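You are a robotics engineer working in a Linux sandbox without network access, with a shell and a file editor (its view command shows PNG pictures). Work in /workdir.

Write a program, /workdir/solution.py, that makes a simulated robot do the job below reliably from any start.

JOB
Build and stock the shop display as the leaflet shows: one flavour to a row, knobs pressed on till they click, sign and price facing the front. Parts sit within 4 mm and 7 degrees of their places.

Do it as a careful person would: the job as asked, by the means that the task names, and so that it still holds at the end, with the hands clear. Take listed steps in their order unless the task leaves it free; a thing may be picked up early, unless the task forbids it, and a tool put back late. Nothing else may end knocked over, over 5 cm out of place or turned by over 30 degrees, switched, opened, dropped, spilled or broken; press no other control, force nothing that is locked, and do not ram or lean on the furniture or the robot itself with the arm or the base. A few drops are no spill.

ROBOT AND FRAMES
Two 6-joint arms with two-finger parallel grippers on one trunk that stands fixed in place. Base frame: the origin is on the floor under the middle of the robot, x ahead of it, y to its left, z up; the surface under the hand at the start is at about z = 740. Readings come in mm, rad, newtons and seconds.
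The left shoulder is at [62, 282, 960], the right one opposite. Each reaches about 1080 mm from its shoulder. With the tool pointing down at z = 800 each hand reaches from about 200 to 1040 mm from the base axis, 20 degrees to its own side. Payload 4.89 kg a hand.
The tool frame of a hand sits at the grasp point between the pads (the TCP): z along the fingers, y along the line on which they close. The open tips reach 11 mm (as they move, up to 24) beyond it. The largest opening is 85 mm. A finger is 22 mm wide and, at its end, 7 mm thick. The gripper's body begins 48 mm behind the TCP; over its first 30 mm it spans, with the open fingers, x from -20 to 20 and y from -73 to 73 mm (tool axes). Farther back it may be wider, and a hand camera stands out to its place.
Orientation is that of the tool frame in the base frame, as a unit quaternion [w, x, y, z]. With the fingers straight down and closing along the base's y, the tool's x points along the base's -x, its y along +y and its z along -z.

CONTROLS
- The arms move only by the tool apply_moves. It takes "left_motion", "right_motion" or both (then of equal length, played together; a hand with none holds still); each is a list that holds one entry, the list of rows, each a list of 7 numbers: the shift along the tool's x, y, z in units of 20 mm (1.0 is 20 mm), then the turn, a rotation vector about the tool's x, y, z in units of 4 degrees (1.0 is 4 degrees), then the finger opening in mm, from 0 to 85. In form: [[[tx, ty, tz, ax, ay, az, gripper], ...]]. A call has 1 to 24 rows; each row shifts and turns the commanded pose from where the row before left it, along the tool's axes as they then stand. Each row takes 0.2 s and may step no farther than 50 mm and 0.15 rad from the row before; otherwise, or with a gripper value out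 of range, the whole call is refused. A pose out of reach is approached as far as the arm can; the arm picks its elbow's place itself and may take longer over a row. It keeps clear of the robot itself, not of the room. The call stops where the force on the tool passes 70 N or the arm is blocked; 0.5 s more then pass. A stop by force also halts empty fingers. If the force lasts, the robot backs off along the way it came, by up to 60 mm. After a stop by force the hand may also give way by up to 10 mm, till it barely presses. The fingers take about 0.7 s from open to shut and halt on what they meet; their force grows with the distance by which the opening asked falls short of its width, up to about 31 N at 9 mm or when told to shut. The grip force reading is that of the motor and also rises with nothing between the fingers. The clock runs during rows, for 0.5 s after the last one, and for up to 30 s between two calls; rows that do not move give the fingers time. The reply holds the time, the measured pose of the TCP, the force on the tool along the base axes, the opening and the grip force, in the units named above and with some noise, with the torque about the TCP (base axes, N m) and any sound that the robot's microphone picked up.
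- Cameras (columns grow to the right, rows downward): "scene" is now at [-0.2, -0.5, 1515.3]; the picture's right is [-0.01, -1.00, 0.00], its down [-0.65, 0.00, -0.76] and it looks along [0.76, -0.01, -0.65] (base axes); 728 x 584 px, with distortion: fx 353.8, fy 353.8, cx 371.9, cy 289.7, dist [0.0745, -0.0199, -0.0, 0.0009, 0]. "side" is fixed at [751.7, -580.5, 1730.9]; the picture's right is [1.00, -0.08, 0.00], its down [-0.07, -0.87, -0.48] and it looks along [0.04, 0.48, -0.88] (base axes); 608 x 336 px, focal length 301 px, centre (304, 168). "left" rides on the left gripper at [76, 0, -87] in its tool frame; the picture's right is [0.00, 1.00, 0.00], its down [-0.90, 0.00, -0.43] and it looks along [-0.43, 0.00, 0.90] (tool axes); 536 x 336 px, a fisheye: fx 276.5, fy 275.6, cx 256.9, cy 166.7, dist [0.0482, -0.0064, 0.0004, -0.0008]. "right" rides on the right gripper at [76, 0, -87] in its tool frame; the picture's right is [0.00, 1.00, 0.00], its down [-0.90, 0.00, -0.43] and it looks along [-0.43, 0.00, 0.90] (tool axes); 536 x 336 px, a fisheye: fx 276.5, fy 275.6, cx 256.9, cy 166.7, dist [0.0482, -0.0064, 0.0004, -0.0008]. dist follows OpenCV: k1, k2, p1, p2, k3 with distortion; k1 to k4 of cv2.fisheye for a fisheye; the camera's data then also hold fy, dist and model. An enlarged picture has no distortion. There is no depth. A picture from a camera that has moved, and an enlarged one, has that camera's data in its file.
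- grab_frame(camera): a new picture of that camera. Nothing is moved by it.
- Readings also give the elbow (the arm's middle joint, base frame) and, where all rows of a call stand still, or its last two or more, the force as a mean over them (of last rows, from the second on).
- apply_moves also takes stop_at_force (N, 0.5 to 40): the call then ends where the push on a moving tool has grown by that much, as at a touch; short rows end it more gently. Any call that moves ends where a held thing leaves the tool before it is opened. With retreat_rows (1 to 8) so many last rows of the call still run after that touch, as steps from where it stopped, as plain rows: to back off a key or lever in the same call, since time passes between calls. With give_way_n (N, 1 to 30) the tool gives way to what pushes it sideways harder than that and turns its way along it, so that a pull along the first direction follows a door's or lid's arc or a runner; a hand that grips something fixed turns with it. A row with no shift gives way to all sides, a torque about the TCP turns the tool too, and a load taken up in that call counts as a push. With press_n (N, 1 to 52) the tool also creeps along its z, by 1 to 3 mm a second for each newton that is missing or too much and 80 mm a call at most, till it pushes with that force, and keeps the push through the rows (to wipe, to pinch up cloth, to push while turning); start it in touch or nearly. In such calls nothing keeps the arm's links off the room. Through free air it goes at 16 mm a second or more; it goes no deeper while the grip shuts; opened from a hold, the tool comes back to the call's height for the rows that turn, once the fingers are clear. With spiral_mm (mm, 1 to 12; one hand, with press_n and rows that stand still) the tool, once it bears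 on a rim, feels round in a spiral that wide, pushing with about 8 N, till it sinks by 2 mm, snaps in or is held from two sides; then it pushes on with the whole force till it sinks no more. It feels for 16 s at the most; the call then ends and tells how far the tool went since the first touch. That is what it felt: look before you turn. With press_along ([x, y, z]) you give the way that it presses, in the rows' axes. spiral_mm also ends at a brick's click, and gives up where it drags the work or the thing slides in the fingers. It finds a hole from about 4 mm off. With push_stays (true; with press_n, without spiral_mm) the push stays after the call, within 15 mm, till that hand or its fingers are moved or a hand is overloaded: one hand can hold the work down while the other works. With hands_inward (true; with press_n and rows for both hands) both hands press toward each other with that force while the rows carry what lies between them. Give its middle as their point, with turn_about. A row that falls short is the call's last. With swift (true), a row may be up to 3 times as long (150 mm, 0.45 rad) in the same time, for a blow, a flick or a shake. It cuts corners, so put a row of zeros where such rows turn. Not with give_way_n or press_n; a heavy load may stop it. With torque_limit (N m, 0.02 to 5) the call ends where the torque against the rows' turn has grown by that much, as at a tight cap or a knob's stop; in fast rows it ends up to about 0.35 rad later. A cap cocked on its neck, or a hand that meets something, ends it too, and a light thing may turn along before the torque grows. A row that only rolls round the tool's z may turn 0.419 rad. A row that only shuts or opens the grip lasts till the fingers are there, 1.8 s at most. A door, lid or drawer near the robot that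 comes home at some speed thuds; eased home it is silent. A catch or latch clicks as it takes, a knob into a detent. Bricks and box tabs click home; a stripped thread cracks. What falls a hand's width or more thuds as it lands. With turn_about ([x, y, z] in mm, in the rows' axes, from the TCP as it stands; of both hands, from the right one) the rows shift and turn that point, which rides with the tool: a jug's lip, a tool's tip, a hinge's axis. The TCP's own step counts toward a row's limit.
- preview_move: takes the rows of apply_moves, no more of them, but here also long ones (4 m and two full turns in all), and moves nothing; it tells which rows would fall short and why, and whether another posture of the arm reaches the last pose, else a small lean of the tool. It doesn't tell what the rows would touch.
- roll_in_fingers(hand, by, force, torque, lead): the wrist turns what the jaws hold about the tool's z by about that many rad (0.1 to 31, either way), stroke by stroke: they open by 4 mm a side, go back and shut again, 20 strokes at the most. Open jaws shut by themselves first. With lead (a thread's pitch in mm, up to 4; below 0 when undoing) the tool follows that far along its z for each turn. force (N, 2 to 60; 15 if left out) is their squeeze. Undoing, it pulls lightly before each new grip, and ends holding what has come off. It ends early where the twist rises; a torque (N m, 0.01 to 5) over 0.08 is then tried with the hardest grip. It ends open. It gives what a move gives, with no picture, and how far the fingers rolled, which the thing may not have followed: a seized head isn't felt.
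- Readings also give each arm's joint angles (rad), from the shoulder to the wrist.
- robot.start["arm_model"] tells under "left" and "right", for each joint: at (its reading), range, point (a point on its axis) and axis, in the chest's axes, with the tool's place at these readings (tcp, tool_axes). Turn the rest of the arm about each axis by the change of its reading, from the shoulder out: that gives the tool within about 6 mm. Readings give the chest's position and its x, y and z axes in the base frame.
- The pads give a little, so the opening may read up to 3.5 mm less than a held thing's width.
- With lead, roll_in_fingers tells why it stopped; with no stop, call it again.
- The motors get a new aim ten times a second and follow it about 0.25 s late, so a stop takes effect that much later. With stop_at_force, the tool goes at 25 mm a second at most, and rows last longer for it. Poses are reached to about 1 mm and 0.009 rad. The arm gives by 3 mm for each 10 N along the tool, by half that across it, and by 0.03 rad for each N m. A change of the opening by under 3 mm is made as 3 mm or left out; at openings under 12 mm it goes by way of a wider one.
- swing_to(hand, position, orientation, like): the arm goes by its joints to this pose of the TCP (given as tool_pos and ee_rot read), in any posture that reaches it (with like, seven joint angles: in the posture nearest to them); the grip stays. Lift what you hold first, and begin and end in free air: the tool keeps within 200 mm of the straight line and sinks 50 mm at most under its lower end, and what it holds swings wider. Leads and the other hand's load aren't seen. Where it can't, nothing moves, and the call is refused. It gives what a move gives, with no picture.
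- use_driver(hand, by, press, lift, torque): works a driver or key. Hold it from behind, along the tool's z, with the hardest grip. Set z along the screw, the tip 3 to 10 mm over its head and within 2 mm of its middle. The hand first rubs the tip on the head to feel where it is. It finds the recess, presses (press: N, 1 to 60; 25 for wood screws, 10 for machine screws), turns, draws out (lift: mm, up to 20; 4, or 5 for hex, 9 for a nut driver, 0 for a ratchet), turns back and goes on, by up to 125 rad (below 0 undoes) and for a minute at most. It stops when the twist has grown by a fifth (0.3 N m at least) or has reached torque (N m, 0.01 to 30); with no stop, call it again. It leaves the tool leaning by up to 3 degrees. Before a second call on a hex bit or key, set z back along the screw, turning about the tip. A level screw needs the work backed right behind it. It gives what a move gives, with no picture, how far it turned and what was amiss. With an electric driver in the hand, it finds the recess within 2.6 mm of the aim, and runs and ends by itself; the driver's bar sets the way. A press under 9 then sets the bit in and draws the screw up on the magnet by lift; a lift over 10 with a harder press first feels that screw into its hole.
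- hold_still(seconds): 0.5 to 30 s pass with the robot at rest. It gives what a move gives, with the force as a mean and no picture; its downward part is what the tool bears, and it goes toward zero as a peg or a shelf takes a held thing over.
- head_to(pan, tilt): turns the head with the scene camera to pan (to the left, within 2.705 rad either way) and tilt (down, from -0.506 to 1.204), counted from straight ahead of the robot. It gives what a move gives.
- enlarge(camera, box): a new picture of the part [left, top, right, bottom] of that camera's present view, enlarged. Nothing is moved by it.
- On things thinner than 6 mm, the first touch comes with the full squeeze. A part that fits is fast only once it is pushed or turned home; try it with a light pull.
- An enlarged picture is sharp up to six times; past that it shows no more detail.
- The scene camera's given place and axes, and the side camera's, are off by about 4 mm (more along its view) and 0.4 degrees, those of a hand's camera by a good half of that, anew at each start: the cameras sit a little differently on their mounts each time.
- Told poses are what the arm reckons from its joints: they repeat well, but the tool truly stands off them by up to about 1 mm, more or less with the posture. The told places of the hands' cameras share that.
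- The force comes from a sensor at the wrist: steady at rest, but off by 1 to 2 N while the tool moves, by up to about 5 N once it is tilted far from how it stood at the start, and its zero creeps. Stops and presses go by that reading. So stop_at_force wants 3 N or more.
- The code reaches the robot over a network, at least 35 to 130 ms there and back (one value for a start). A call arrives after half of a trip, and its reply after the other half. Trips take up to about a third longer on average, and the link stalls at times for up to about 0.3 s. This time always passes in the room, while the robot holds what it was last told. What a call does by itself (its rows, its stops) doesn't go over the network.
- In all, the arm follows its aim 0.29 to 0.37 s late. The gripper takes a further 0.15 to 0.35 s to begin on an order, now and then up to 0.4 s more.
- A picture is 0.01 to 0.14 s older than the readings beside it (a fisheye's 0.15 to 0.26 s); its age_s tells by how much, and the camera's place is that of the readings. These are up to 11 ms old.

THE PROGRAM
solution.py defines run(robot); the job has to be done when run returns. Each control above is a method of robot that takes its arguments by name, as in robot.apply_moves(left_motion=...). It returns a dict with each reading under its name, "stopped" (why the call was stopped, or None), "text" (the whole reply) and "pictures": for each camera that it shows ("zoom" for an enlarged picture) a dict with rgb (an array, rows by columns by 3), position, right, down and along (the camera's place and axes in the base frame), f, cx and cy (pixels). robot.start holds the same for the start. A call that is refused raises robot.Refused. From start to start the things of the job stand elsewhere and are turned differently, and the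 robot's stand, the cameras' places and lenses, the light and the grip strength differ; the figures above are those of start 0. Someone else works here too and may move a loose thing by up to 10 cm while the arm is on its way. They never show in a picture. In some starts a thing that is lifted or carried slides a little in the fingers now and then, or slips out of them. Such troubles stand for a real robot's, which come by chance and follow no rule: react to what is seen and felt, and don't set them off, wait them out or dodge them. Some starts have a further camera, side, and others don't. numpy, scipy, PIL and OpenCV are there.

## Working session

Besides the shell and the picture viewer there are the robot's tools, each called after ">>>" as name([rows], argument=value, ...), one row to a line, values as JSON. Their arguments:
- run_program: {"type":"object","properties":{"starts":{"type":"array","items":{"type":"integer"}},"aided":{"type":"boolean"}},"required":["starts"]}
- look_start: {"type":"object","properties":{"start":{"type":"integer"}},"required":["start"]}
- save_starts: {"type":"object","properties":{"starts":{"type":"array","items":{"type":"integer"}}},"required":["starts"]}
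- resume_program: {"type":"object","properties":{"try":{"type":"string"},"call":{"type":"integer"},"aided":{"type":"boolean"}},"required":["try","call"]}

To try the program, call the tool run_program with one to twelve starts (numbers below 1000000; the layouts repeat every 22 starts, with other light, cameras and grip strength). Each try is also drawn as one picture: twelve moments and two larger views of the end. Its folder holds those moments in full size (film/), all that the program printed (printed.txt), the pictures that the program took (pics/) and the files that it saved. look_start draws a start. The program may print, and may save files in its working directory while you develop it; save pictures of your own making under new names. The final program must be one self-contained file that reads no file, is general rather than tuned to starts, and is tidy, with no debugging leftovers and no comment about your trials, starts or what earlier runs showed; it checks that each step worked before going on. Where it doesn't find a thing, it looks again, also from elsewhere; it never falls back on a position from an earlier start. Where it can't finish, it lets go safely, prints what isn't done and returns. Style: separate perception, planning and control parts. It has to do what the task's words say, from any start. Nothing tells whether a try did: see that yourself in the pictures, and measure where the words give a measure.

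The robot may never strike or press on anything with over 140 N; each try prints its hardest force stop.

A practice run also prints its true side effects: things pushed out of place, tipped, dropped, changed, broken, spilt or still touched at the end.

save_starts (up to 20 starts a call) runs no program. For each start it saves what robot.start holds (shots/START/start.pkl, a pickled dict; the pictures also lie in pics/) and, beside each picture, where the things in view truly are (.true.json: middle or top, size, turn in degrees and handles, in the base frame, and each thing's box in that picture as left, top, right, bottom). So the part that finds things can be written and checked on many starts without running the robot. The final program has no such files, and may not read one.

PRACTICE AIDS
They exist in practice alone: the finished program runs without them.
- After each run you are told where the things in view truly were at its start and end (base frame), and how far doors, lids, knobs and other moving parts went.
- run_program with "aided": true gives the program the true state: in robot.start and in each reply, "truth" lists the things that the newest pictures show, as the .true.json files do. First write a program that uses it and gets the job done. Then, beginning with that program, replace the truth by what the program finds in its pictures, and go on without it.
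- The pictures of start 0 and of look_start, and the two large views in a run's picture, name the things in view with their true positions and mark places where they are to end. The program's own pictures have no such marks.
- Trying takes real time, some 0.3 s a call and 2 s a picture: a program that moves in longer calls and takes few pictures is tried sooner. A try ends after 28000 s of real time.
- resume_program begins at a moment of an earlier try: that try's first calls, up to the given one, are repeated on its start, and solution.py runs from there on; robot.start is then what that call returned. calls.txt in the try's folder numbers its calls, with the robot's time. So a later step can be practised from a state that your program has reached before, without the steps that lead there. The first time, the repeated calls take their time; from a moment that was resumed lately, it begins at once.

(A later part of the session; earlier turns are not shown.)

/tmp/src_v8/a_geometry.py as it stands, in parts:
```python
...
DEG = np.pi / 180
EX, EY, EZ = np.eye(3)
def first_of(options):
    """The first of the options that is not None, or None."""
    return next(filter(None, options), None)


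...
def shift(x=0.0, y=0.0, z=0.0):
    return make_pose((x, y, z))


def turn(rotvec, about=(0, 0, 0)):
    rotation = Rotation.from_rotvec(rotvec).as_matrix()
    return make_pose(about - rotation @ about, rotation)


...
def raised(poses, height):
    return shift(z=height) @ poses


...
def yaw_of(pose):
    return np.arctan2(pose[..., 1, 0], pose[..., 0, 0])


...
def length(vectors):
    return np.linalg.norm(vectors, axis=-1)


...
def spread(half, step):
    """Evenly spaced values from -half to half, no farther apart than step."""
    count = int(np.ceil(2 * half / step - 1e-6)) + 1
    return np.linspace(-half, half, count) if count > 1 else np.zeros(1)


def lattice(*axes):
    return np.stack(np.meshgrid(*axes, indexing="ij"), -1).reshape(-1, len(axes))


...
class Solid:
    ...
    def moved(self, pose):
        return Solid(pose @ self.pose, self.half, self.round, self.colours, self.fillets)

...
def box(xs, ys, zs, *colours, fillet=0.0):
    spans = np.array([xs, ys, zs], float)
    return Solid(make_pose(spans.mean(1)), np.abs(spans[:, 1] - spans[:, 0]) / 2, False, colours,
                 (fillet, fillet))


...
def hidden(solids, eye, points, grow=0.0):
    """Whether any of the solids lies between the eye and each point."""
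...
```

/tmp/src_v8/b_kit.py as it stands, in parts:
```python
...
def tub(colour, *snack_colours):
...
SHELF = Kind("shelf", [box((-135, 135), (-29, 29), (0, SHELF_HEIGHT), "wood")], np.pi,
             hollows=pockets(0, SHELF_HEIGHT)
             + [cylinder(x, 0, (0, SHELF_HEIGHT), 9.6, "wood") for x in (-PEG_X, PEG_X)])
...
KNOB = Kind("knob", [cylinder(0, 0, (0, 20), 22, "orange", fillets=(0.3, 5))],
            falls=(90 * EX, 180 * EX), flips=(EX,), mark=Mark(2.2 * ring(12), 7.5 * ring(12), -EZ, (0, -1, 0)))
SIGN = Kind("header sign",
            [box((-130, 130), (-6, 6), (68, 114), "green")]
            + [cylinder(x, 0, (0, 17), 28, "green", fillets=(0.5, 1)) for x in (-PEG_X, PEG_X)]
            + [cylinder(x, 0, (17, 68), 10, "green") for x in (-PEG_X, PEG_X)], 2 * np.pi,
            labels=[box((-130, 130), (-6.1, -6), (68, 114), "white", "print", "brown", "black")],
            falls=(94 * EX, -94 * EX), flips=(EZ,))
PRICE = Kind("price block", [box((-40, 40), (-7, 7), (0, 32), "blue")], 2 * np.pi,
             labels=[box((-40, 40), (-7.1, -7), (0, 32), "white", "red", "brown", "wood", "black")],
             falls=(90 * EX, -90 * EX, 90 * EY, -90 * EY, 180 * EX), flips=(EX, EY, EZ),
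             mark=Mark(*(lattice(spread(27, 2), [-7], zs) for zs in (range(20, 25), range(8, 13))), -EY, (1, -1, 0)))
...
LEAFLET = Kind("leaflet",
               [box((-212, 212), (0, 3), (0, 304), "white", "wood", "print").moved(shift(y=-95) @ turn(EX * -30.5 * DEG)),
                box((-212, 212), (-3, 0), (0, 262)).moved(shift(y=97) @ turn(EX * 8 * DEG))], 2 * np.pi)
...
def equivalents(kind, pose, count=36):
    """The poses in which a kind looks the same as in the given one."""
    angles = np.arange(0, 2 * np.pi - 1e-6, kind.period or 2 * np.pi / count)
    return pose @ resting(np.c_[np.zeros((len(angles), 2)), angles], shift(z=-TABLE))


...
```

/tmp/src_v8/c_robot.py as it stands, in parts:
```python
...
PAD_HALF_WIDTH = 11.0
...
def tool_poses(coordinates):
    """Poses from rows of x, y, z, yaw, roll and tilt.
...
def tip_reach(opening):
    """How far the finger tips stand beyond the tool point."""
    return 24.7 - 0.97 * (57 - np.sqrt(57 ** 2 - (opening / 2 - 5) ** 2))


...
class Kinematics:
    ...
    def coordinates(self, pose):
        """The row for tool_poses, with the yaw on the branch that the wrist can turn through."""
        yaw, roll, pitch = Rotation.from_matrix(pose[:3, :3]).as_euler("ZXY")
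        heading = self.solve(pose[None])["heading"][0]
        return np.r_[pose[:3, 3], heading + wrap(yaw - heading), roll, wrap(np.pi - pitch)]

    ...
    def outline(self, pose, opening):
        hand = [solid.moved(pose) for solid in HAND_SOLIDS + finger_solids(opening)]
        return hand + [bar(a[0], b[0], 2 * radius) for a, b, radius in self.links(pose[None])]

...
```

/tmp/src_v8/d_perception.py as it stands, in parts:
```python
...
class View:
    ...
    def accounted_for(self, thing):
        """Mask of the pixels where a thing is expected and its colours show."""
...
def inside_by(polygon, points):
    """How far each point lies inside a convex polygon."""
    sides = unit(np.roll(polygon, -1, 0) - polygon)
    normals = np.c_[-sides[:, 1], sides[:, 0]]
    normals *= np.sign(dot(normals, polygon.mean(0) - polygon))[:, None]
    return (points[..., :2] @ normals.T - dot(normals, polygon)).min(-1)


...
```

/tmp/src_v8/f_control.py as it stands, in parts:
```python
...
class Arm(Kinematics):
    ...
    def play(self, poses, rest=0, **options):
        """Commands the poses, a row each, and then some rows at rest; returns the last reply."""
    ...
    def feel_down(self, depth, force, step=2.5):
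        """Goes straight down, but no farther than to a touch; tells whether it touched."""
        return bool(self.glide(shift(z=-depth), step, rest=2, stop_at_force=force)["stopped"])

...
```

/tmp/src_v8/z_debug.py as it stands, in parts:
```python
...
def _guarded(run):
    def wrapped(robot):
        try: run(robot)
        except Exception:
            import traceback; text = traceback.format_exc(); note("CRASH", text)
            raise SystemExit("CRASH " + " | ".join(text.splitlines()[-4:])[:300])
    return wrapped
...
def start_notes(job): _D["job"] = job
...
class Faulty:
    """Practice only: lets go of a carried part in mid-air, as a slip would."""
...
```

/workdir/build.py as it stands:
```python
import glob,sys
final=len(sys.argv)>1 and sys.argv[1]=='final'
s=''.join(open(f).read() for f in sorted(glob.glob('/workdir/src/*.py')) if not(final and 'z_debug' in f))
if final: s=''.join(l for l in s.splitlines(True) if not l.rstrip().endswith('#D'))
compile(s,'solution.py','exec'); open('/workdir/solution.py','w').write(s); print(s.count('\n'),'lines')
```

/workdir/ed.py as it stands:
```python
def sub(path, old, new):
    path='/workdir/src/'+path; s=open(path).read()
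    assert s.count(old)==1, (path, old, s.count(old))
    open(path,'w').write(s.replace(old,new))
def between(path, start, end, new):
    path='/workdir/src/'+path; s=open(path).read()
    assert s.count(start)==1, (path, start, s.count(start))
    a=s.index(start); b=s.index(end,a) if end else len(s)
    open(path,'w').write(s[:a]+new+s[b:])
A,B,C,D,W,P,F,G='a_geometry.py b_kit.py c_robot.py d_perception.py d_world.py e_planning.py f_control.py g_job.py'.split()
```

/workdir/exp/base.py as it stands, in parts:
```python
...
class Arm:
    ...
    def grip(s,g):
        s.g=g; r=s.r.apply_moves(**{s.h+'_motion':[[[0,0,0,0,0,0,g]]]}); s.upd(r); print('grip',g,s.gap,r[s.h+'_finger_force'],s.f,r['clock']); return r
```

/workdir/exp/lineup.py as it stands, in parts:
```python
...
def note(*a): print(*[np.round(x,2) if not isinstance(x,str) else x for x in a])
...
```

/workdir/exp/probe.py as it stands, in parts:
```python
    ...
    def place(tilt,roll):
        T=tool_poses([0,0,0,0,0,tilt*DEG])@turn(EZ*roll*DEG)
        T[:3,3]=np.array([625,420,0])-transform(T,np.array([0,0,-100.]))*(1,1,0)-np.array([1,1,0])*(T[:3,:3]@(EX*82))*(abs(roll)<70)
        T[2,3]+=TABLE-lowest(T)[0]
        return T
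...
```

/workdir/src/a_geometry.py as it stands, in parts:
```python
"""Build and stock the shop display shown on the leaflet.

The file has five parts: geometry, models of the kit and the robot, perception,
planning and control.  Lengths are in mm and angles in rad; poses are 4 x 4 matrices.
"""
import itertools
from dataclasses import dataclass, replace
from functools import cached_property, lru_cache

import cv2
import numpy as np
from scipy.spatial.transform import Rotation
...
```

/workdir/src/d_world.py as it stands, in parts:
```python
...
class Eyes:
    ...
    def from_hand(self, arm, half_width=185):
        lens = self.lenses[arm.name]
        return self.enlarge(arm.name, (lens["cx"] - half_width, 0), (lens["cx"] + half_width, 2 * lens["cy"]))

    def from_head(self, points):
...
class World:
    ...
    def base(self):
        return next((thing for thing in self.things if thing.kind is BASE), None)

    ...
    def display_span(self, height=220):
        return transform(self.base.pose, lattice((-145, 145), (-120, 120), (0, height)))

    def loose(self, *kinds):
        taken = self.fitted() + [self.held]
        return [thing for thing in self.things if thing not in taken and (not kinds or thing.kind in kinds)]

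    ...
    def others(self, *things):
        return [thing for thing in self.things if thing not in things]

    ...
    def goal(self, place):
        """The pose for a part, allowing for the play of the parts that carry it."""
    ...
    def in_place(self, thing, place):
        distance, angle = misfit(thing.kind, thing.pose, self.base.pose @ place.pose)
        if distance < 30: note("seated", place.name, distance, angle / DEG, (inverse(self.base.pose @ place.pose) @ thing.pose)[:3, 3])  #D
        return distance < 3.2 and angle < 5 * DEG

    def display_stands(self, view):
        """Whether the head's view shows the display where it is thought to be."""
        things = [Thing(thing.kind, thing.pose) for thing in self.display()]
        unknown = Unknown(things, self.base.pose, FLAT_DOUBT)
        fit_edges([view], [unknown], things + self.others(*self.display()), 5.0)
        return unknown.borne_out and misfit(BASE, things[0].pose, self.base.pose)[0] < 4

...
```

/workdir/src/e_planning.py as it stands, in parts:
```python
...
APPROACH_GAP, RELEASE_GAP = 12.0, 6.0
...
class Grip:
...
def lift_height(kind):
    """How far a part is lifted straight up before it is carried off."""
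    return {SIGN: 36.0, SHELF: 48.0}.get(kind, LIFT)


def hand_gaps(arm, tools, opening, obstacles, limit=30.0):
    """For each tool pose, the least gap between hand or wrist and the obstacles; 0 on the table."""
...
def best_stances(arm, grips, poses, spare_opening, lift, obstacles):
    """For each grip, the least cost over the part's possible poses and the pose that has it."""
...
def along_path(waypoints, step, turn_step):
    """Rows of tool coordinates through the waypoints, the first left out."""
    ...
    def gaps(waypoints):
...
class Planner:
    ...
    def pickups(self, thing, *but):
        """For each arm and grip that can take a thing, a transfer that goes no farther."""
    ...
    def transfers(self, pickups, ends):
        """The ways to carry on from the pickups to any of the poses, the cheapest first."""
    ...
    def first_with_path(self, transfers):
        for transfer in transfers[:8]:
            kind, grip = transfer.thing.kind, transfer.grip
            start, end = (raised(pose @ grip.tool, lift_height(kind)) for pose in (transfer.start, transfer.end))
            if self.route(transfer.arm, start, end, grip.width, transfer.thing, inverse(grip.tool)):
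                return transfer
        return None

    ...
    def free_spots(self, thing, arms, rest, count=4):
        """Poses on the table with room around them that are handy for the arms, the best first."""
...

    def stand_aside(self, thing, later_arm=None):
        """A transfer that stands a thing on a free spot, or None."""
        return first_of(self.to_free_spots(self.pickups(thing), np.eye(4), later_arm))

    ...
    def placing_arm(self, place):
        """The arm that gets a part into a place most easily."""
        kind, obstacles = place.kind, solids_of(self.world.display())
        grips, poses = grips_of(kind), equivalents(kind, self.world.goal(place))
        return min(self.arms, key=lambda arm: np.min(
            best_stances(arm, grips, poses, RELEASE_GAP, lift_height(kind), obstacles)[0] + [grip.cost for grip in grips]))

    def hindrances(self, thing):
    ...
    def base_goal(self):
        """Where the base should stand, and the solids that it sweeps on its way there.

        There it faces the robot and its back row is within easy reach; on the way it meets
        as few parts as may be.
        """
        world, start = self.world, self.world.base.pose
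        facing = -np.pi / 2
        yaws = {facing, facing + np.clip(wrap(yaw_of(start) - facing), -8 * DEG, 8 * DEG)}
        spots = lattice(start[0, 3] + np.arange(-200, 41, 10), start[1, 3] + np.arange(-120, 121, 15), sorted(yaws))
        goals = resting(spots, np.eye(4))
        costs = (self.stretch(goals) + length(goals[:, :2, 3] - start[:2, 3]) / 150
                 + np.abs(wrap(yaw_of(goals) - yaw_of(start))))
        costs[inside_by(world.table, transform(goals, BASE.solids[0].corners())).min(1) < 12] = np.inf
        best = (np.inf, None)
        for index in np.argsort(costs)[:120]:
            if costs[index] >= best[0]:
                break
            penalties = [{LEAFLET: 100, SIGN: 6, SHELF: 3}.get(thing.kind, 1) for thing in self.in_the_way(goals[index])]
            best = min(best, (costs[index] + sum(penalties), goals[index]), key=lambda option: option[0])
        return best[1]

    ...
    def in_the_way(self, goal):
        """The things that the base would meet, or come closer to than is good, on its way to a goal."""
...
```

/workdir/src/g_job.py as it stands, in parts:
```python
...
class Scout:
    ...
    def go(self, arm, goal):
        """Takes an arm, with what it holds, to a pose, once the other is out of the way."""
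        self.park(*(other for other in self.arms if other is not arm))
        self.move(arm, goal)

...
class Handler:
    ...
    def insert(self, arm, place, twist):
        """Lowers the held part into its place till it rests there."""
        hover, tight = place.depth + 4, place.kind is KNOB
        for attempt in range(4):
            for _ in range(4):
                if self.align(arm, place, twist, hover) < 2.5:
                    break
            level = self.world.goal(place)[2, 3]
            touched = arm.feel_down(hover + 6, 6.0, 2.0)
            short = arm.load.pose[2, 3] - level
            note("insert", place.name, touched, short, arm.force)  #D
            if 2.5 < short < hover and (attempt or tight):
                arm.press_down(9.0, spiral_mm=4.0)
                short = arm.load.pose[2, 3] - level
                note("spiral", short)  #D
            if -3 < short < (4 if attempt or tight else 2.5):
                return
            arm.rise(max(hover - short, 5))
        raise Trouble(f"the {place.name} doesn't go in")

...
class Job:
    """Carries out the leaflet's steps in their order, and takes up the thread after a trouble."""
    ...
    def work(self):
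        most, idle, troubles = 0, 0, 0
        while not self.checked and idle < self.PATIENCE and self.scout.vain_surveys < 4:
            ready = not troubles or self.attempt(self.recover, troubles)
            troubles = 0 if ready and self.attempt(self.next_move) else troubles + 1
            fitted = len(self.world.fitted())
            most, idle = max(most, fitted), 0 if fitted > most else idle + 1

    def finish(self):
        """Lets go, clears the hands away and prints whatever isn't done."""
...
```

```bash
cd /workdir && grep -n '.\{121,\}' src/[a-g]*.py | grep -v '#D$'
```

```text
src/b_kit.py:120:TUBS = YELLOW_TUB, RED_TUB, BROWN_TUB = tub("yellow", "print", "wood"), tub("red", "brown", "wood", "orange"), tub("brown")
src/b_kit.py:122:               [box((-212, 212), (0, 3), (0, 304), "white", "wood", "print").moved(shift(y=-95) @ turn(EX * -30.5 * DEG)),
src/d_perception.py:250:        places = places[(inside_by(region, places) > 0) & worthwhile & ~hidden(self.screens, self.view.eye, middles, 8.0)]
src/d_world.py:170:        return np.any([view.outline(view.blockers, margin)] + [view.accounted_for(thing) for thing in self.others(*but)], 0)
src/e_planning.py:72:    faces = [lattice(spread(PAD_HALF_WIDTH - 0.5, 1), [side * grip.width / 2], tip_reach(grip.width) - np.arange(0.5, 37))
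src/e_planning.py:125:            gaps[alive] = np.minimum(gaps[alive], hand_gaps(arm, raised(tools[alive], height), opening, obstacles, 14.0))
src/e_planning.py:309:        return self.first_with_path(self.transfers(self.pickups(thing), equivalents(thing.kind, self.world.goal(place))))
src/e_planning.py:314:        yaws = yaw_of(self.world.base.pose) + np.array([0, np.pi / 2] if kind.period else [0]) if rest[2, 2] > 0.5 else [0]
src/e_planning.py:334:        for arm in sorted({pickup.arm for pickup in pickups}, key=lambda arm: length(arm.shoulder - pickups[0].start[:3, 3])):
src/e_planning.py:339:                if thing.kind is PRICE and thing.upright or thing.kind.period and not thing.upright and rest[2, 2] > 0.5:
src/e_planning.py:384:            best_stances(arm, grips, poses, RELEASE_GAP, lift_height(kind), obstacles)[0] + [grip.cost for grip in grips]))
src/e_planning.py:459:            penalties = [{LEAFLET: 100, SIGN: 6, SHELF: 3}.get(thing.kind, 1) for thing in self.in_the_way(goals[index])]
src/e_planning.py:490:        for arm, x, yaw, tilt in itertools.product(self.arms, (-34, 34), (-np.pi / 2, np.pi / 2), np.arange(-16, 17, 8) * DEG):
src/g_job.py:83:        """Makes sure which way up and round a part is; one that turns up at the same spot again is taken as it seems."""
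src/g_job.py:261:        return [self.eyes.from_hand(arm, 215), self.eyes.from_head(self.world.display_span(150 if kind is SHELF else 250))]
src/g_job.py:363:        arm.play(tool_poses(along_path([arm.coordinates(pose) for pose in track], 5.0, 0.025)), rest=2, stop_at_force=20.0)
src/g_job.py:486:        elif landed := [thing for thing in world.loose(place.kind) if thing.kind is not KNOB and world.in_place(thing, place)]:
```

```bash
cd /workdir && python3 - <<'E'
from ed import *
sub(B,'''TUBS = YELLOW_TUB, RED_TUB, BROWN_TUB = tub("yellow", "print", "wood"), tub("red", "brown", "wood", "orange"), tub("brown")
''','''YELLOW_TUB, RED_TUB, BROWN_TUB = tub("yellow", "print", "wood"), tub("red", "brown", "wood", "orange"), tub("brown")
TUBS = YELLOW_TUB, RED_TUB, BROWN_TUB
''')
sub(B,'''               [box((-212, 212), (0, 3), (0, 304), "white", "wood", "print").moved(shift(y=-95) @ turn(EX * -30.5 * DEG)),
''','''               [box((-212, 212), (0, 3), (0, 304), "white", "wood", "print")
                .moved(shift(y=-95) @ turn(EX * -30.5 * DEG)),
''')
sub(D,'''        places = places[(inside_by(region, places) > 0) & worthwhile & ~hidden(self.screens, self.view.eye, middles, 8.0)]
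''','''        screened = hidden(self.screens, self.view.eye, middles, 8.0)
        places = places[(inside_by(region, places) > 0) & worthwhile & ~screened]
''')
sub(W,'''        return np.any([view.outline(view.blockers, margin)] + [view.accounted_for(thing) for thing in self.others(*but)], 0)
''','''        masks = [view.accounted_for(thing) for thing in self.others(*but)]
        return np.any([view.outline(view.blockers, margin)] + masks, 0)
''')
sub(P,'''    faces = [lattice(spread(PAD_HALF_WIDTH - 0.5, 1), [side * grip.width / 2], tip_reach(grip.width) - np.arange(0.5, 37))
             for side in (-1, 1)]
''','''    across, along = spread(PAD_HALF_WIDTH - 0.5, 1), tip_reach(grip.width) - np.arange(0.5, 37)
    faces = [lattice(across, [side * grip.width / 2], along) for side in (-1, 1)]
''')
sub(P,'''            gaps[alive] = np.minimum(gaps[alive], hand_gaps(arm, raised(tools[alive], height), opening, obstacles, 14.0))
''','''            found = hand_gaps(arm, raised(tools[alive], height), opening, obstacles, 14.0)
            gaps[alive] = np.minimum(gaps[alive], found)
''')
sub(P,'''        return self.first_with_path(self.transfers(self.pickups(thing), equivalents(thing.kind, self.world.goal(place))))
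''','''        """A transfer that takes a thing straight to a place, or None."""
        ends = equivalents(thing.kind, self.world.goal(place))
        return self.first_with_path(self.transfers(self.pickups(thing), ends))
''')
sub(P,'''        yaws = yaw_of(self.world.base.pose) + np.array([0, np.pi / 2] if kind.period else [0]) if rest[2, 2] > 0.5 else [0]
''','''        along_base = yaw_of(self.world.base.pose) + np.array([0, np.pi / 2] if kind.period else [0])
        yaws = along_base if rest[2, 2] > 0.5 else [0.0]
''')
between(P,'        for arm in sorted({pickup.arm for pickup in pickups}','    def stand_aside(','''        arms = {pickup.arm for pickup in pickups}
        for arm in sorted(arms, key=lambda arm: length(arm.shoulder - pickups[0].start[:3, 3])):
            own = [pickup for pickup in pickups if pickup.arm is arm]
            thing = own[0].thing
            either_way_round = rest[2, 2] > 0.5 and (thing.kind is PRICE or not thing.upright)
            for spot in self.free_spots(thing, [arm, later_arm or arm], rest):
                ends = equivalents(thing.kind, spot)
                if either_way_round:
                    ends = np.vstack([ends, ends @ turn(EZ * np.pi)])
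                if transfer := self.first_with_path(self.transfers(own, ends)):
                    yield transfer

''')
sub(P,'''        return min(self.arms, key=lambda arm: np.min(
            best_stances(arm, grips, poses, RELEASE_GAP, lift_height(kind), obstacles)[0] + [grip.cost for grip in grips]))
''','''        costs = {arm: best_stances(arm, grips, poses, RELEASE_GAP, lift_height(kind), obstacles)[0]
                 + [grip.cost for grip in grips] for arm in self.arms}
        return min(self.arms, key=lambda arm: costs[arm].min())
''')
sub(P,'''            penalties = [{LEAFLET: 100, SIGN: 6, SHELF: 3}.get(thing.kind, 1) for thing in self.in_the_way(goals[index])]
            best = min(best, (costs[index] + sum(penalties), goals[index]), key=lambda option: option[0])
''','''            penalty = sum({LEAFLET: 100, SIGN: 6, SHELF: 3}.get(thing.kind, 1)
                          for thing in self.in_the_way(goals[index]))
            best = min(best, (costs[index] + penalty, goals[index]), key=lambda option: option[0])
''')
sub(P,'''        for arm, x, yaw, tilt in itertools.product(self.arms, (-34, 34), (-np.pi / 2, np.pi / 2), np.arange(-16, 17, 8) * DEG):
''','''        yaws, tilts = (-np.pi / 2, np.pi / 2), np.arange(-16, 17, 8) * DEG
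        for arm, x, yaw, tilt in itertools.product(self.arms, (-34, 34), yaws, tilts):
''')
sub(P,'''        """Where the base should stand, and the solids that it sweeps on its way there.
''','''        """Where the base should stand.
''')
sub(G,'''        """Makes sure which way up and round a part is; one that turns up at the same spot again is taken as it seems."""
''','''        """Makes sure which way up and round a part is; one that turns up at one spot again is taken as it seems."""
''')
sub(G,'''        return [self.eyes.from_hand(arm, 215), self.eyes.from_head(self.world.display_span(150 if kind is SHELF else 250))]
''','''        span = self.world.display_span(150 if kind is SHELF else 250)
        return [self.eyes.from_hand(arm, 215), self.eyes.from_head(span)]
''')
sub(G,'''        arm.play(tool_poses(along_path([arm.coordinates(pose) for pose in track], 5.0, 0.025)), rest=2, stop_at_force=20.0)
''','''        rows = along_path([arm.coordinates(pose) for pose in track], 5.0, 0.025)
        arm.play(tool_poses(rows), rest=2, stop_at_force=20.0)
''')
sub(G,'''        elif landed := [thing for thing in world.loose(place.kind) if thing.kind is not KNOB and world.in_place(thing, place)]:
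            place.thing = landed[0]
''','''        elif place.kind is not KNOB and (landed := world.landed_in(place)):
            place.thing = landed
''')
sub(W,'''    def display_stands(self, view):''','''    def landed_in(self, place):
        """A loose part that happens to sit right in a place, or None."""
        return first_of(thing for thing in self.loose(place.kind) if self.in_place(thing, place))

    def display_stands(self, view):''')
sub(G,'''            touched = arm.feel_down(hover + 6, 6.0, 2.0)
''','''            arm.feel_down(hover + 6, 6.0, 2.0)
''')
sub(G,'''note("insert", place.name, touched, short''','''note("insert", place.name, short''')
between(A,'"""Build and stock','import itertools','''"""Build and stock the shop display shown on the leaflet.

The robot tunes its cameras on the display's base, finds the parts by their colours and edges,
and draws the base to where both arms reach it.  Then it fits the parts in the leaflet's order.
Each part is looked at before it is taken, over its place and after it is let go.  A part that
has moved or fallen is looked for, stood up and fitted anew.

The file has five parts: geometry, models of the kit and the robot, perception, planning and
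control.  Lengths are in mm and angles in rad; poses are 4 x 4 matrices.
"""
''')
E
python3 build.py; grep -n '.\{121,\}' src/[a-g]*.py | grep -v '#D$'; python3 -m exp.jobsim 0 4 2>&1 | tail -5;  python3 -m exp.fallsim price,header 2
```

```text
2798 lines
0 ok 11s ~pricebl ~knob ~knob B ...................
1 ok 11s ~redtub ~knob B ...................
2 ok 11s ~browntu ~pricebl ~knob B ...................
3 ok 15s ~redtub ~pricebl ~knob ~knob B ...................
price block [90  0  0] 3s u u
price block [-90   0   0] 5s u u
price block [ 0 90  0] 4s lu u
price block [  0 -90   0] 5s u u
price block [180   0   0] 8s lu lu
header sign [94  0  0] 15s lu u
header sign [-94   0   0] 15s lu lu
```

```bash
cd /workdir && cat exp/faulty.py mkexp.py
```

```text
def run(robot):
    job = Job(Faulty(robot, dict(tub=0.16, post=0.25, knob=0.25, shelf=0.15, block=0.35, sign=0.25)))
    start_notes(job)
    job.work()
    job.finish()
run = _guarded(run)
# mkexp.py FILE : solution.py = src + FILE (which defines run)
import sys,subprocess
subprocess.run(['python3','build.py'],stdout=subprocess.DEVNULL)
open('solution.py','a').write('\n\n'+open(sys.argv[1]).read())
```

```bash
cd /workdir && cat > exp/faulty2.py <<'E'
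def run(robot):
    job = Job(Faulty(robot, dict(tub=0.08, post=0.15, knob=0.2, shelf=0.55, block=0.3, sign=0.6)))
    start_notes(job)
    job.work()
    job.finish()
run = _guarded(run)
E
python3 mkexp.py exp/faulty2.py
```

```text
(no output)
```

>>> run_program(starts=[0,1,2,4,5,6,7,8])

```text
start 0: the program crashed; ended at 1942 s after 933 calls; force stops 0; side effects: show cracker1 on the floor; picture: runs/030_start0/film.png
truly, at the start (base frame, mm): display base middle [860.0, -65.0, 756.0], turned -93.0 degrees; short post middle [609.0, -262.0, 764.0], turned -99.0 degrees; short post middle [1018.0, -171.0, 764.0], turned -148.0 degrees; display shelf middle [680.0, -355.0, 746.0], turned -89.0 degrees; tall post middle [869.0, -440.0, 781.0], turned 147.0 degrees; tall post middle [891.0, -366.0, 781.0], turned -108.0 degrees; display shelf middle [776.0, -361.0, 746.0], turned -86.0 degrees; header sign middle [947.0, -375.0, 797.0], turned -92.0 degrees; price block middle [669.0, -16.0, 756.0], turned 70.0 degrees; spiral cracker tub middle [888.0, 437.0, 766.0], turned 31.0 degrees; spiral cracker tub middle [613.0, 275.0, 766.0], turned 61.0 degrees; spiral cracker tub middle [831.0, 184.0, 766.0], turned 97.0 degrees; macaroni tub middle [792.0, 319.0, 766.0], turned -37.0 degrees; macaroni tub middle [713.0, 450.0, 766.0], turned 62.0 degrees; macaroni tub middle [970.0, 218.0, 766.0], turned -119.0 degrees; cheese stick tub middle [959.0, 129.0, 766.0], turned 70.0 degrees
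truly, at the end (base frame, mm): display base middle [762.0, -65.0, 756.0], turned -92.0 degrees; short post middle [782.0, 52.0, 784.0], turned -73.0 degrees; short post middle [771.0, -184.0, 784.0], turned 12.0 degrees; display shelf middle [843.0, -69.0, 826.0], turned 88.0 degrees; tall post middle [838.0, -186.0, 801.0], turned 165.0 degrees; tall post middle [847.0, 50.0, 801.0], turned -71.0 degrees; display shelf middle [777.0, -66.0, 792.0], turned -93.0 degrees; header sign middle [947.0, -375.0, 797.0], turned -92.0 degrees; price block middle [837.0, -553.0, 756.0], turned -3.0 degrees; spiral cracker tub middle [852.0, 444.0, 766.0], turned 39.0 degrees; spiral cracker tub middle [155.0, 393.0, 25.0], turned 5.0 degrees; spiral cracker tub middle [707.0, -131.0, 778.0], turned 95.0 degrees; macaroni tub middle [776.0, -67.0, 816.0], turned -11.0 degrees; macaroni tub middle [780.0, 2.0, 816.0], turned 15.0 degrees; macaroni tub middle [772.0, -134.0, 816.0], turned -139.0 degrees; cheese stick tub middle [840.0, -137.0, 850.0], turned -47.0 degrees
watchdog

start 1: the program crashed; ended at 2006 s after 1004 calls; force stops 0; side effects: show price is still touched; picture: runs/030_start1/film.png
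truly, at the start (base frame, mm): display base middle [825.0, -140.0, 756.0], turned -91.0 degrees; short post middle [1036.0, -349.0, 764.0], turned 151.0 degrees; short post middle [766.0, -686.0, 764.0], turned 56.0 degrees; display shelf middle [660.0, -562.0, 746.0], turned -87.0 degrees; tall post middle [840.0, -367.0, 781.0], turned 38.0 degrees; tall post middle [834.0, -427.0, 781.0], turned -142.0 degrees; display shelf middle [760.0, -461.0, 746.0], turned -87.0 degrees; header sign middle [956.0, -445.0, 797.0], turned -79.0 degrees; price block middle [628.0, 192.0, 756.0], turned 91.0 degrees; spiral cracker tub middle [956.0, 346.0, 766.0], turned 104.0 degrees; spiral cracker tub middle [714.0, 245.0, 766.0], turned -111.0 degrees; spiral cracker tub middle [900.0, 210.0, 766.0], turned 159.0 degrees; macaroni tub middle [995.0, -3.0, 766.0], turned 92.0 degrees; macaroni tub middle [737.0, 63.0, 766.0], turned -27.0 degrees; macaroni tub middle [657.0, -104.0, 766.0], turned -53.0 degrees; cheese stick tub middle [994.0, 257.0, 766.0], turned 72.0 degrees
truly, at the end (base frame, mm): display base middle [767.0, -113.0, 756.0], turned -91.0 degrees; short post middle [784.0, 5.0, 784.0], turned -150.0 degrees; short post middle [779.0, -231.0, 784.0], turned 94.0 degrees; display shelf middle [847.0, -115.0, 826.0], turned 89.0 degrees; tall post middle [850.0, 4.0, 801.0], turned 97.0 degrees; tall post middle [845.0, -232.0, 801.0], turned -133.0 degrees; display shelf middle [782.0, -114.0, 792.0], turned 88.0 degrees; header sign middle [848.0, -115.0, 889.0], turned -91.0 degrees; price block middle [670.0, -111.0, 833.0], turned -91.0 degrees; spiral cracker tub middle [716.0, -44.0, 778.0], turned 133.0 degrees; spiral cracker tub middle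 [715.0, -179.0, 778.0], turned -111.0 degrees; spiral cracker tub middle [715.0, -112.0, 778.0], turned 138.0 degrees; macaroni tub middle [781.0, -113.0, 816.0], turned 80.0 degrees; macaroni tub middle [779.0, -182.0, 816.0], turned -29.0 degrees; macaroni tub middle [784.0, -45.0, 816.0], turned -114.0 degrees; cheese stick tub middle [848.0, -115.0, 850.0], turned 81.0 degrees
watchdog

start 2: the program ran to its end; ended at 1700 s after 794 calls; force stops 0; side effects: none; picture: runs/030_start2/film.png
truly, at the start (base frame, mm): display base middle [840.0, -150.0, 756.0], turned -90.0 degrees; short post middle [832.0, -339.0, 764.0], turned -147.0 degrees; short post middle [1085.0, -369.0, 764.0], turned -118.0 degrees; display shelf middle [679.0, -480.0, 746.0], turned -91.0 degrees; tall post middle [882.0, -396.0, 781.0], turned -79.0 degrees; tall post middle [600.0, -411.0, 781.0], turned 80.0 degrees; display shelf middle [817.0, -586.0, 746.0], turned -113.0 degrees; header sign middle [950.0, -461.0, 797.0], turned -84.0 degrees; price block middle [678.0, -134.0, 756.0], turned -85.0 degrees; spiral cracker tub middle [933.0, 58.0, 766.0], turned -47.0 degrees; spiral cracker tub middle [940.0, 150.0, 766.0], turned -56.0 degrees; spiral cracker tub middle [668.0, -34.0, 766.0], turned 158.0 degrees; macaroni tub middle [794.0, 239.0, 766.0], turned 89.0 degrees; macaroni tub middle [701.0, 357.0, 766.0], turned 77.0 degrees; macaroni tub middle [901.0, 284.0, 766.0], turned 45.0 degrees; cheese stick tub middle [672.0, 78.0, 766.0], turned 164.0 degrees
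truly, at the end (base frame, mm): display base middle [732.0, -138.0, 756.0], turned -91.0 degrees; short post middle [749.0, -20.0, 784.0], turned -125.0 degrees; short post middle [746.0, -257.0, 784.0], turned 150.0 degrees; display shelf middle [731.0, -169.0, 766.0], turned 72.0 degrees; tall post middle [814.0, -21.0, 801.0], turned -59.0 degrees; tall post middle [812.0, -257.0, 801.0], turned 90.0 degrees; display shelf middle [748.0, -139.0, 792.0], turned -90.0 degrees; header sign middle [950.0, -461.0, 797.0], turned -84.0 degrees; price block middle [700.0, 159.0, 756.0], turned 180.0 degrees; spiral cracker tub middle [933.0, 58.0, 766.0], turned -47.0 degrees; spiral cracker tub middle [940.0, 150.0, 766.0], turned -56.0 degrees; spiral cracker tub middle [785.0, -415.0, 766.0], turned 128.0 degrees; macaroni tub middle [794.0, 239.0, 766.0], turned 89.0 degrees; macaroni tub middle [701.0, 357.0, 766.0], turned 77.0 degrees; macaroni tub middle [901.0, 284.0, 766.0], turned 45.0 degrees; cheese stick tub middle [672.0, 78.0, 766.0], turned 164.0 degrees
Not done: top shelf not in its place, left knob not in its place, right knob not in its place, right yellow tub not in its place, middle yellow tub not in its place, left yellow tub not in its place, right red tub not in its place, middle red tub not in its place, left red tub not in its place, right brown tub not in its place, middle brown tub not in its place, left brown tub not in its place, price block not in its place, header sign not in its place (last trouble: no shelf is to be found)

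start 4: the program ran to its end; ended at 1489 s after 679 calls; force stops 0; side effects: none; picture: runs/030_start4/film.png
truly, at the start (base frame, mm): display base middle [851.0, -55.0, 756.0], turned -90.0 degrees; short post middle [642.0, -58.0, 764.0], turned 66.0 degrees; short post middle [1048.0, -385.0, 764.0], turned -154.0 degrees; display shelf middle [665.0, -363.0, 746.0], turned -94.0 degrees; tall post middle [919.0, -260.0, 781.0], turned -59.0 degrees; tall post middle [870.0, -382.0, 781.0], turned 120.0 degrees; display shelf middle [787.0, -350.0, 746.0], turned -90.0 degrees; header sign middle [967.0, -376.0, 797.0], turned -89.0 degrees; price block middle [621.0, 114.0, 756.0], turned -116.0 degrees; spiral cracker tub middle [876.0, 310.0, 766.0], turned 169.0 degrees; spiral cracker tub middle [720.0, 307.0, 766.0], turned -5.0 degrees; spiral cracker tub middle [802.0, 168.0, 766.0], turned -114.0 degrees; macaroni tub middle [693.0, 91.0, 766.0], turned 176.0 degrees; macaroni tub middle [973.0, 345.0, 766.0], turned -43.0 degrees; macaroni tub middle [718.0, 202.0, 766.0], turned -117.0 degrees; cheese stick tub middle [919.0, 227.0, 766.0], turned 134.0 degrees
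truly, at the end (base frame, mm): display base middle [781.0, -56.0, 756.0], turned -90.0 degrees; short post middle [797.0, 62.0, 784.0], turned 61.0 degrees; short post middle [796.0, -174.0, 784.0], turned -147.0 degrees; display shelf middle [797.0, -57.0, 792.0], turned 90.0 degrees; tall post middle [862.0, 62.0, 801.0], turned -39.0 degrees; tall post middle [861.0, -175.0, 801.0], turned 140.0 degrees; display shelf middle [786.0, -134.0, 766.0], turned 19.0 degrees; header sign middle [853.0, -540.0, 797.0], turned 0.0 degrees; price block middle [621.0, 114.0, 756.0], turned -116.0 degrees; spiral cracker tub middle [876.0, 310.0, 766.0], turned 169.0 degrees; spiral cracker tub middle [720.0, 307.0, 766.0], turned -5.0 degrees; spiral cracker tub middle [802.0, 168.0, 766.0], turned -114.0 degrees; macaroni tub middle [741.0, 412.0, 766.0], turned -154.0 degrees; macaroni tub middle [973.0, 345.0, 766.0], turned -43.0 degrees; macaroni tub middle [718.0, 202.0, 766.0], turned -117.0 degrees; cheese stick tub middle [919.0, 227.0, 766.0], turned 134.0 degrees
Not done: top shelf not in its place, left knob not in its place, right knob not in its place, right yellow tub not in its place, middle yellow tub not in its place, left yellow tub not in its place, right red tub not in its place, middle red tub not in its place, left red tub not in its place, right brown tub not in its place, middle brown tub not in its place, left brown tub not in its place, price block not in its place, header sign not in its place (last trouble: no shelf is to be found)

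start 5: the program ran to its end; ended at 904 s after 433 calls; force stops 0; side effects: none; picture: runs/030_start5/film.png
truly, at the start (base frame, mm): display base middle [877.0, -135.0, 756.0], turned -94.0 degrees; short post middle [626.0, -331.0, 764.0], turned -163.0 degrees; short post middle [871.0, -377.0, 764.0], turned -157.0 degrees; display shelf middle [687.0, -489.0, 746.0], turned -90.0 degrees; tall post middle [870.0, -451.0, 781.0], turned -164.0 degrees; tall post middle [785.0, -695.0, 781.0], turned 10.0 degrees; display shelf middle [771.0, -461.0, 746.0], turned -91.0 degrees; header sign middle [1037.0, -457.0, 797.0], turned -85.0 degrees; price block middle [659.0, -158.0, 756.0], turned -168.0 degrees; spiral cracker tub middle [973.0, 117.0, 766.0], turned 38.0 degrees; spiral cracker tub middle [657.0, 366.0, 766.0], turned -127.0 degrees; spiral cracker tub middle [819.0, 65.0, 766.0], turned -127.0 degrees; macaroni tub middle [855.0, 217.0, 766.0], turned 75.0 degrees; macaroni tub middle [683.0, 133.0, 766.0], turned -58.0 degrees; macaroni tub middle [664.0, 257.0, 766.0], turned 134.0 degrees; cheese stick tub middle [708.0, 19.0, 766.0], turned -88.0 degrees
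truly, at the end (base frame, mm): display base middle [739.0, -105.0, 756.0], turned -94.0 degrees; short post middle [762.0, 11.0, 784.0], turned -138.0 degrees; short post middle [744.0, -224.0, 784.0], turned -143.0 degrees; display shelf middle [811.0, -137.0, 805.0], turned 77.0 degrees; tall post middle [829.0, 6.0, 801.0], turned -84.0 degrees; tall post middle [819.0, -230.0, 806.0], turned 52.0 degrees; display shelf middle [752.0, -107.0, 792.0], turned 86.0 degrees; header sign middle [1037.0, -457.0, 797.0], turned -85.0 degrees; price block middle [937.0, -388.0, 756.0], turned 86.0 degrees; spiral cracker tub middle [973.0, 117.0, 766.0], turned 38.0 degrees; spiral cracker tub middle [657.0, 366.0, 766.0], turned -127.0 degrees; spiral cracker tub middle [819.0, 65.0, 766.0], turned -127.0 degrees; macaroni tub middle [855.0, 217.0, 766.0], turned 75.0 degrees; macaroni tub middle [683.0, 133.0, 766.0], turned -58.0 degrees; macaroni tub middle [664.0, 257.0, 766.0], turned 134.0 degrees; cheese stick tub middle [755.0, 215.0, 766.0], turned -72.0 degrees
Not done: top shelf not in its place, left knob not in its place, right knob not in its place, right yellow tub not in its place, middle yellow tub not in its place, left yellow tub not in its place, right red tub not in its place, middle red tub not in its place, left red tub not in its place, right brown tub not in its place, middle brown tub not in its place, left brown tub not in its place, price block not in its place, header sign not in its place (last trouble: no way to get at the shelf)

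start 6: the program ran to its end; ended at 736 s after 353 calls; force stops 0; side effects: none; picture: runs/030_start6/film.png
truly, at the start (base frame, mm): display base middle [870.0, -9.0, 756.0], turned -85.0 degrees; short post middle [1075.0, -279.0, 764.0], turned 17.0 degrees; short post middle [669.0, -270.0, 764.0], turned 137.0 degrees; display shelf middle [731.0, -327.0, 746.0], turned -90.0 degrees; tall post middle [930.0, -471.0, 781.0], turned -114.0 degrees; tall post middle [961.0, -327.0, 781.0], turned 178.0 degrees; display shelf middle [847.0, -313.0, 746.0], turned -95.0 degrees; header sign middle [1006.0, -356.0, 797.0], turned -89.0 degrees; price block middle [689.0, 135.0, 756.0], turned 72.0 degrees; spiral cracker tub middle [808.0, 206.0, 766.0], turned -164.0 degrees; spiral cracker tub middle [714.0, 440.0, 766.0], turned -55.0 degrees; spiral cracker tub middle [1066.0, 352.0, 766.0], turned 81.0 degrees; macaroni tub middle [966.0, 362.0, 766.0], turned -30.0 degrees; macaroni tub middle [869.0, 406.0, 766.0], turned 57.0 degrees; macaroni tub middle [719.0, 269.0, 766.0], turned 129.0 degrees; cheese stick tub middle [929.0, 229.0, 766.0], turned 170.0 degrees
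truly, at the end (base frame, mm): display base middle [780.0, -23.0, 756.0], turned -89.0 degrees; short post middle [797.0, -141.0, 784.0], turned 30.0 degrees; short post middle [792.0, 95.0, 784.0], turned 141.0 degrees; display shelf middle [872.0, -194.0, 746.0], turned 17.0 degrees; tall post middle [863.0, -139.0, 801.0], turned -93.0 degrees; tall post middle [858.0, 97.0, 801.0], turned -151.0 degrees; display shelf middle [795.0, -23.0, 792.0], turned -89.0 degrees; header sign middle [834.0, -559.0, 797.0], turned 1.0 degrees; price block middle [749.0, 157.0, 756.0], turned -58.0 degrees; spiral cracker tub middle [808.0, 206.0, 766.0], turned -164.0 degrees; spiral cracker tub middle [714.0, 440.0, 766.0], turned -55.0 degrees; spiral cracker tub middle [1066.0, 352.0, 766.0], turned 81.0 degrees; macaroni tub middle [966.0, 362.0, 766.0], turned -30.0 degrees; macaroni tub middle [869.0, 406.0, 766.0], turned 57.0 degrees; macaroni tub middle [719.0, 269.0, 766.0], turned 129.0 degrees; cheese stick tub middle [929.0, 229.0, 766.0], turned 170.0 degrees
Not done: top shelf not in its place, left knob not in its place, right knob not in its place, right yellow tub not in its place, middle yellow tub not in its place, left yellow tub not in its place, right red tub not in its place, middle red tub not in its place, left red tub not in its place, right brown tub not in its place, middle brown tub not in its place, left brown tub not in its place, price block not in its place, header sign not in its place (last trouble: no way to get at the shelf)

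start 7: the program crashed; ended at 2039 s after 1019 calls; force stops 0; side effects: none; picture: runs/030_start7/film.png
truly, at the start (base frame, mm): display base middle [840.0, -150.0, 756.0], turned -90.0 degrees; short post middle [886.0, -572.0, 764.0], turned -87.0 degrees; short post middle [804.0, -374.0, 764.0], turned 63.0 degrees; display shelf middle [658.0, -495.0, 746.0], turned -85.0 degrees; tall post middle [1021.0, -359.0, 781.0], turned -50.0 degrees; tall post middle [1107.0, -414.0, 781.0], turned -19.0 degrees; display shelf middle [807.0, -565.0, 746.0], turned -92.0 degrees; header sign middle [948.0, -485.0, 797.0], turned -94.0 degrees; price block middle [671.0, -125.0, 756.0], turned 120.0 degrees; spiral cracker tub middle [855.0, 139.0, 766.0], turned -40.0 degrees; spiral cracker tub middle [674.0, -20.0, 766.0], turned -78.0 degrees; spiral cracker tub middle [944.0, 68.0, 766.0], turned -82.0 degrees; macaroni tub middle [894.0, 261.0, 766.0], turned -100.0 degrees; macaroni tub middle [660.0, 125.0, 766.0], turned 25.0 degrees; macaroni tub middle [734.0, 348.0, 766.0], turned 128.0 degrees; cheese stick tub middle [1052.0, 225.0, 766.0], turned 96.0 degrees
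truly, at the end (base frame, mm): display base middle [762.0, -60.0, 756.0], turned -90.0 degrees; short post middle [777.0, -177.0, 784.0], turned -57.0 degrees; short post middle [778.0, 58.0, 784.0], turned 85.0 degrees; display shelf middle [778.0, -60.0, 792.0], turned 89.0 degrees; tall post middle [844.0, 58.0, 801.0], turned -77.0 degrees; tall post middle [843.0, -178.0, 801.0], turned 91.0 degrees; display shelf middle [843.0, -60.0, 826.0], turned 90.0 degrees; header sign middle [843.0, -59.0, 889.0], turned -90.0 degrees; price block middle [666.0, -59.0, 768.0], turned -90.0 degrees; spiral cracker tub middle [711.0, -58.0, 778.0], turned -10.0 degrees; spiral cracker tub middle [710.0, -127.0, 778.0], turned -89.0 degrees; spiral cracker tub middle [711.0, 9.0, 778.0], turned -33.0 degrees; macaroni tub middle [778.0, -60.0, 816.0], turned -70.0 degrees; macaroni tub middle [777.0, -127.0, 816.0], turned 23.0 degrees; macaroni tub middle [779.0, 9.0, 816.0], turned 88.0 degrees; cheese stick tub middle [843.0, 10.0, 850.0], turned 55.0 degrees
watchdog

start 8: the program ran to its end; ended at 845 s after 385 calls; force stops 0; side effects: none; picture: runs/030_start8/film.png
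truly, at the start (base frame, mm): display base middle [881.0, -46.0, 756.0], turned -91.0 degrees; short post middle [673.0, 18.0, 764.0], turned 33.0 degrees; short post middle [837.0, -250.0, 764.0], turned -155.0 degrees; display shelf middle [670.0, -348.0, 746.0], turned -93.0 degrees; tall post middle [891.0, -501.0, 781.0], turned -13.0 degrees; tall post middle [917.0, -311.0, 781.0], turned 89.0 degrees; display shelf middle [767.0, -366.0, 746.0], turned -94.0 degrees; header sign middle [1029.0, -359.0, 797.0], turned -122.0 degrees; price block middle [717.0, 89.0, 756.0], turned -90.0 degrees; spiral cracker tub middle [1034.0, 332.0, 766.0], turned 10.0 degrees; spiral cracker tub middle [637.0, 319.0, 766.0], turned 97.0 degrees; spiral cracker tub middle [814.0, 216.0, 766.0], turned -97.0 degrees; macaroni tub middle [938.0, 244.0, 766.0], turned -174.0 degrees; macaroni tub middle [822.0, 465.0, 766.0], turned 42.0 degrees; macaroni tub middle [690.0, 199.0, 766.0], turned -134.0 degrees; cheese stick tub middle [902.0, 159.0, 766.0], turned -147.0 degrees
truly, at the end (base frame, mm): display base middle [764.0, -62.0, 756.0], turned -91.0 degrees; short post middle [781.0, 56.0, 784.0], turned 58.0 degrees; short post middle [777.0, -180.0, 784.0], turned -166.0 degrees; display shelf middle [811.0, -74.0, 816.0], turned 89.0 degrees; tall post middle [843.0, -181.0, 802.0], turned 1.0 degrees; tall post middle [847.0, 55.0, 802.0], turned 118.0 degrees; display shelf middle [778.0, -61.0, 792.0], turned 89.0 degrees; header sign middle [1029.0, -359.0, 797.0], turned -122.0 degrees; price block middle [785.0, 147.0, 756.0], turned 179.0 degrees; spiral cracker tub middle [1034.0, 332.0, 766.0], turned 10.0 degrees; spiral cracker tub middle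 [637.0, 319.0, 766.0], turned 97.0 degrees; spiral cracker tub middle [814.0, 216.0, 766.0], turned -97.0 degrees; macaroni tub middle [938.0, 244.0, 766.0], turned -174.0 degrees; macaroni tub middle [822.0, 465.0, 766.0], turned 42.0 degrees; macaroni tub middle [690.0, 199.0, 766.0], turned -134.0 degrees; cheese stick tub middle [902.0, 159.0, 766.0], turned -147.0 degrees
Not done: top shelf not in its place, left knob not in its place, right knob not in its place, right yellow tub not in its place, middle yellow tub not in its place, left yellow tub not in its place, right red tub not in its place, middle red tub not in its place, left red tub not in its place, right brown tub not in its place, middle brown tub not in its place, left brown tub not in its place, price block not in its place, header sign not in its place (last trouble: no way to get at the shelf)
```

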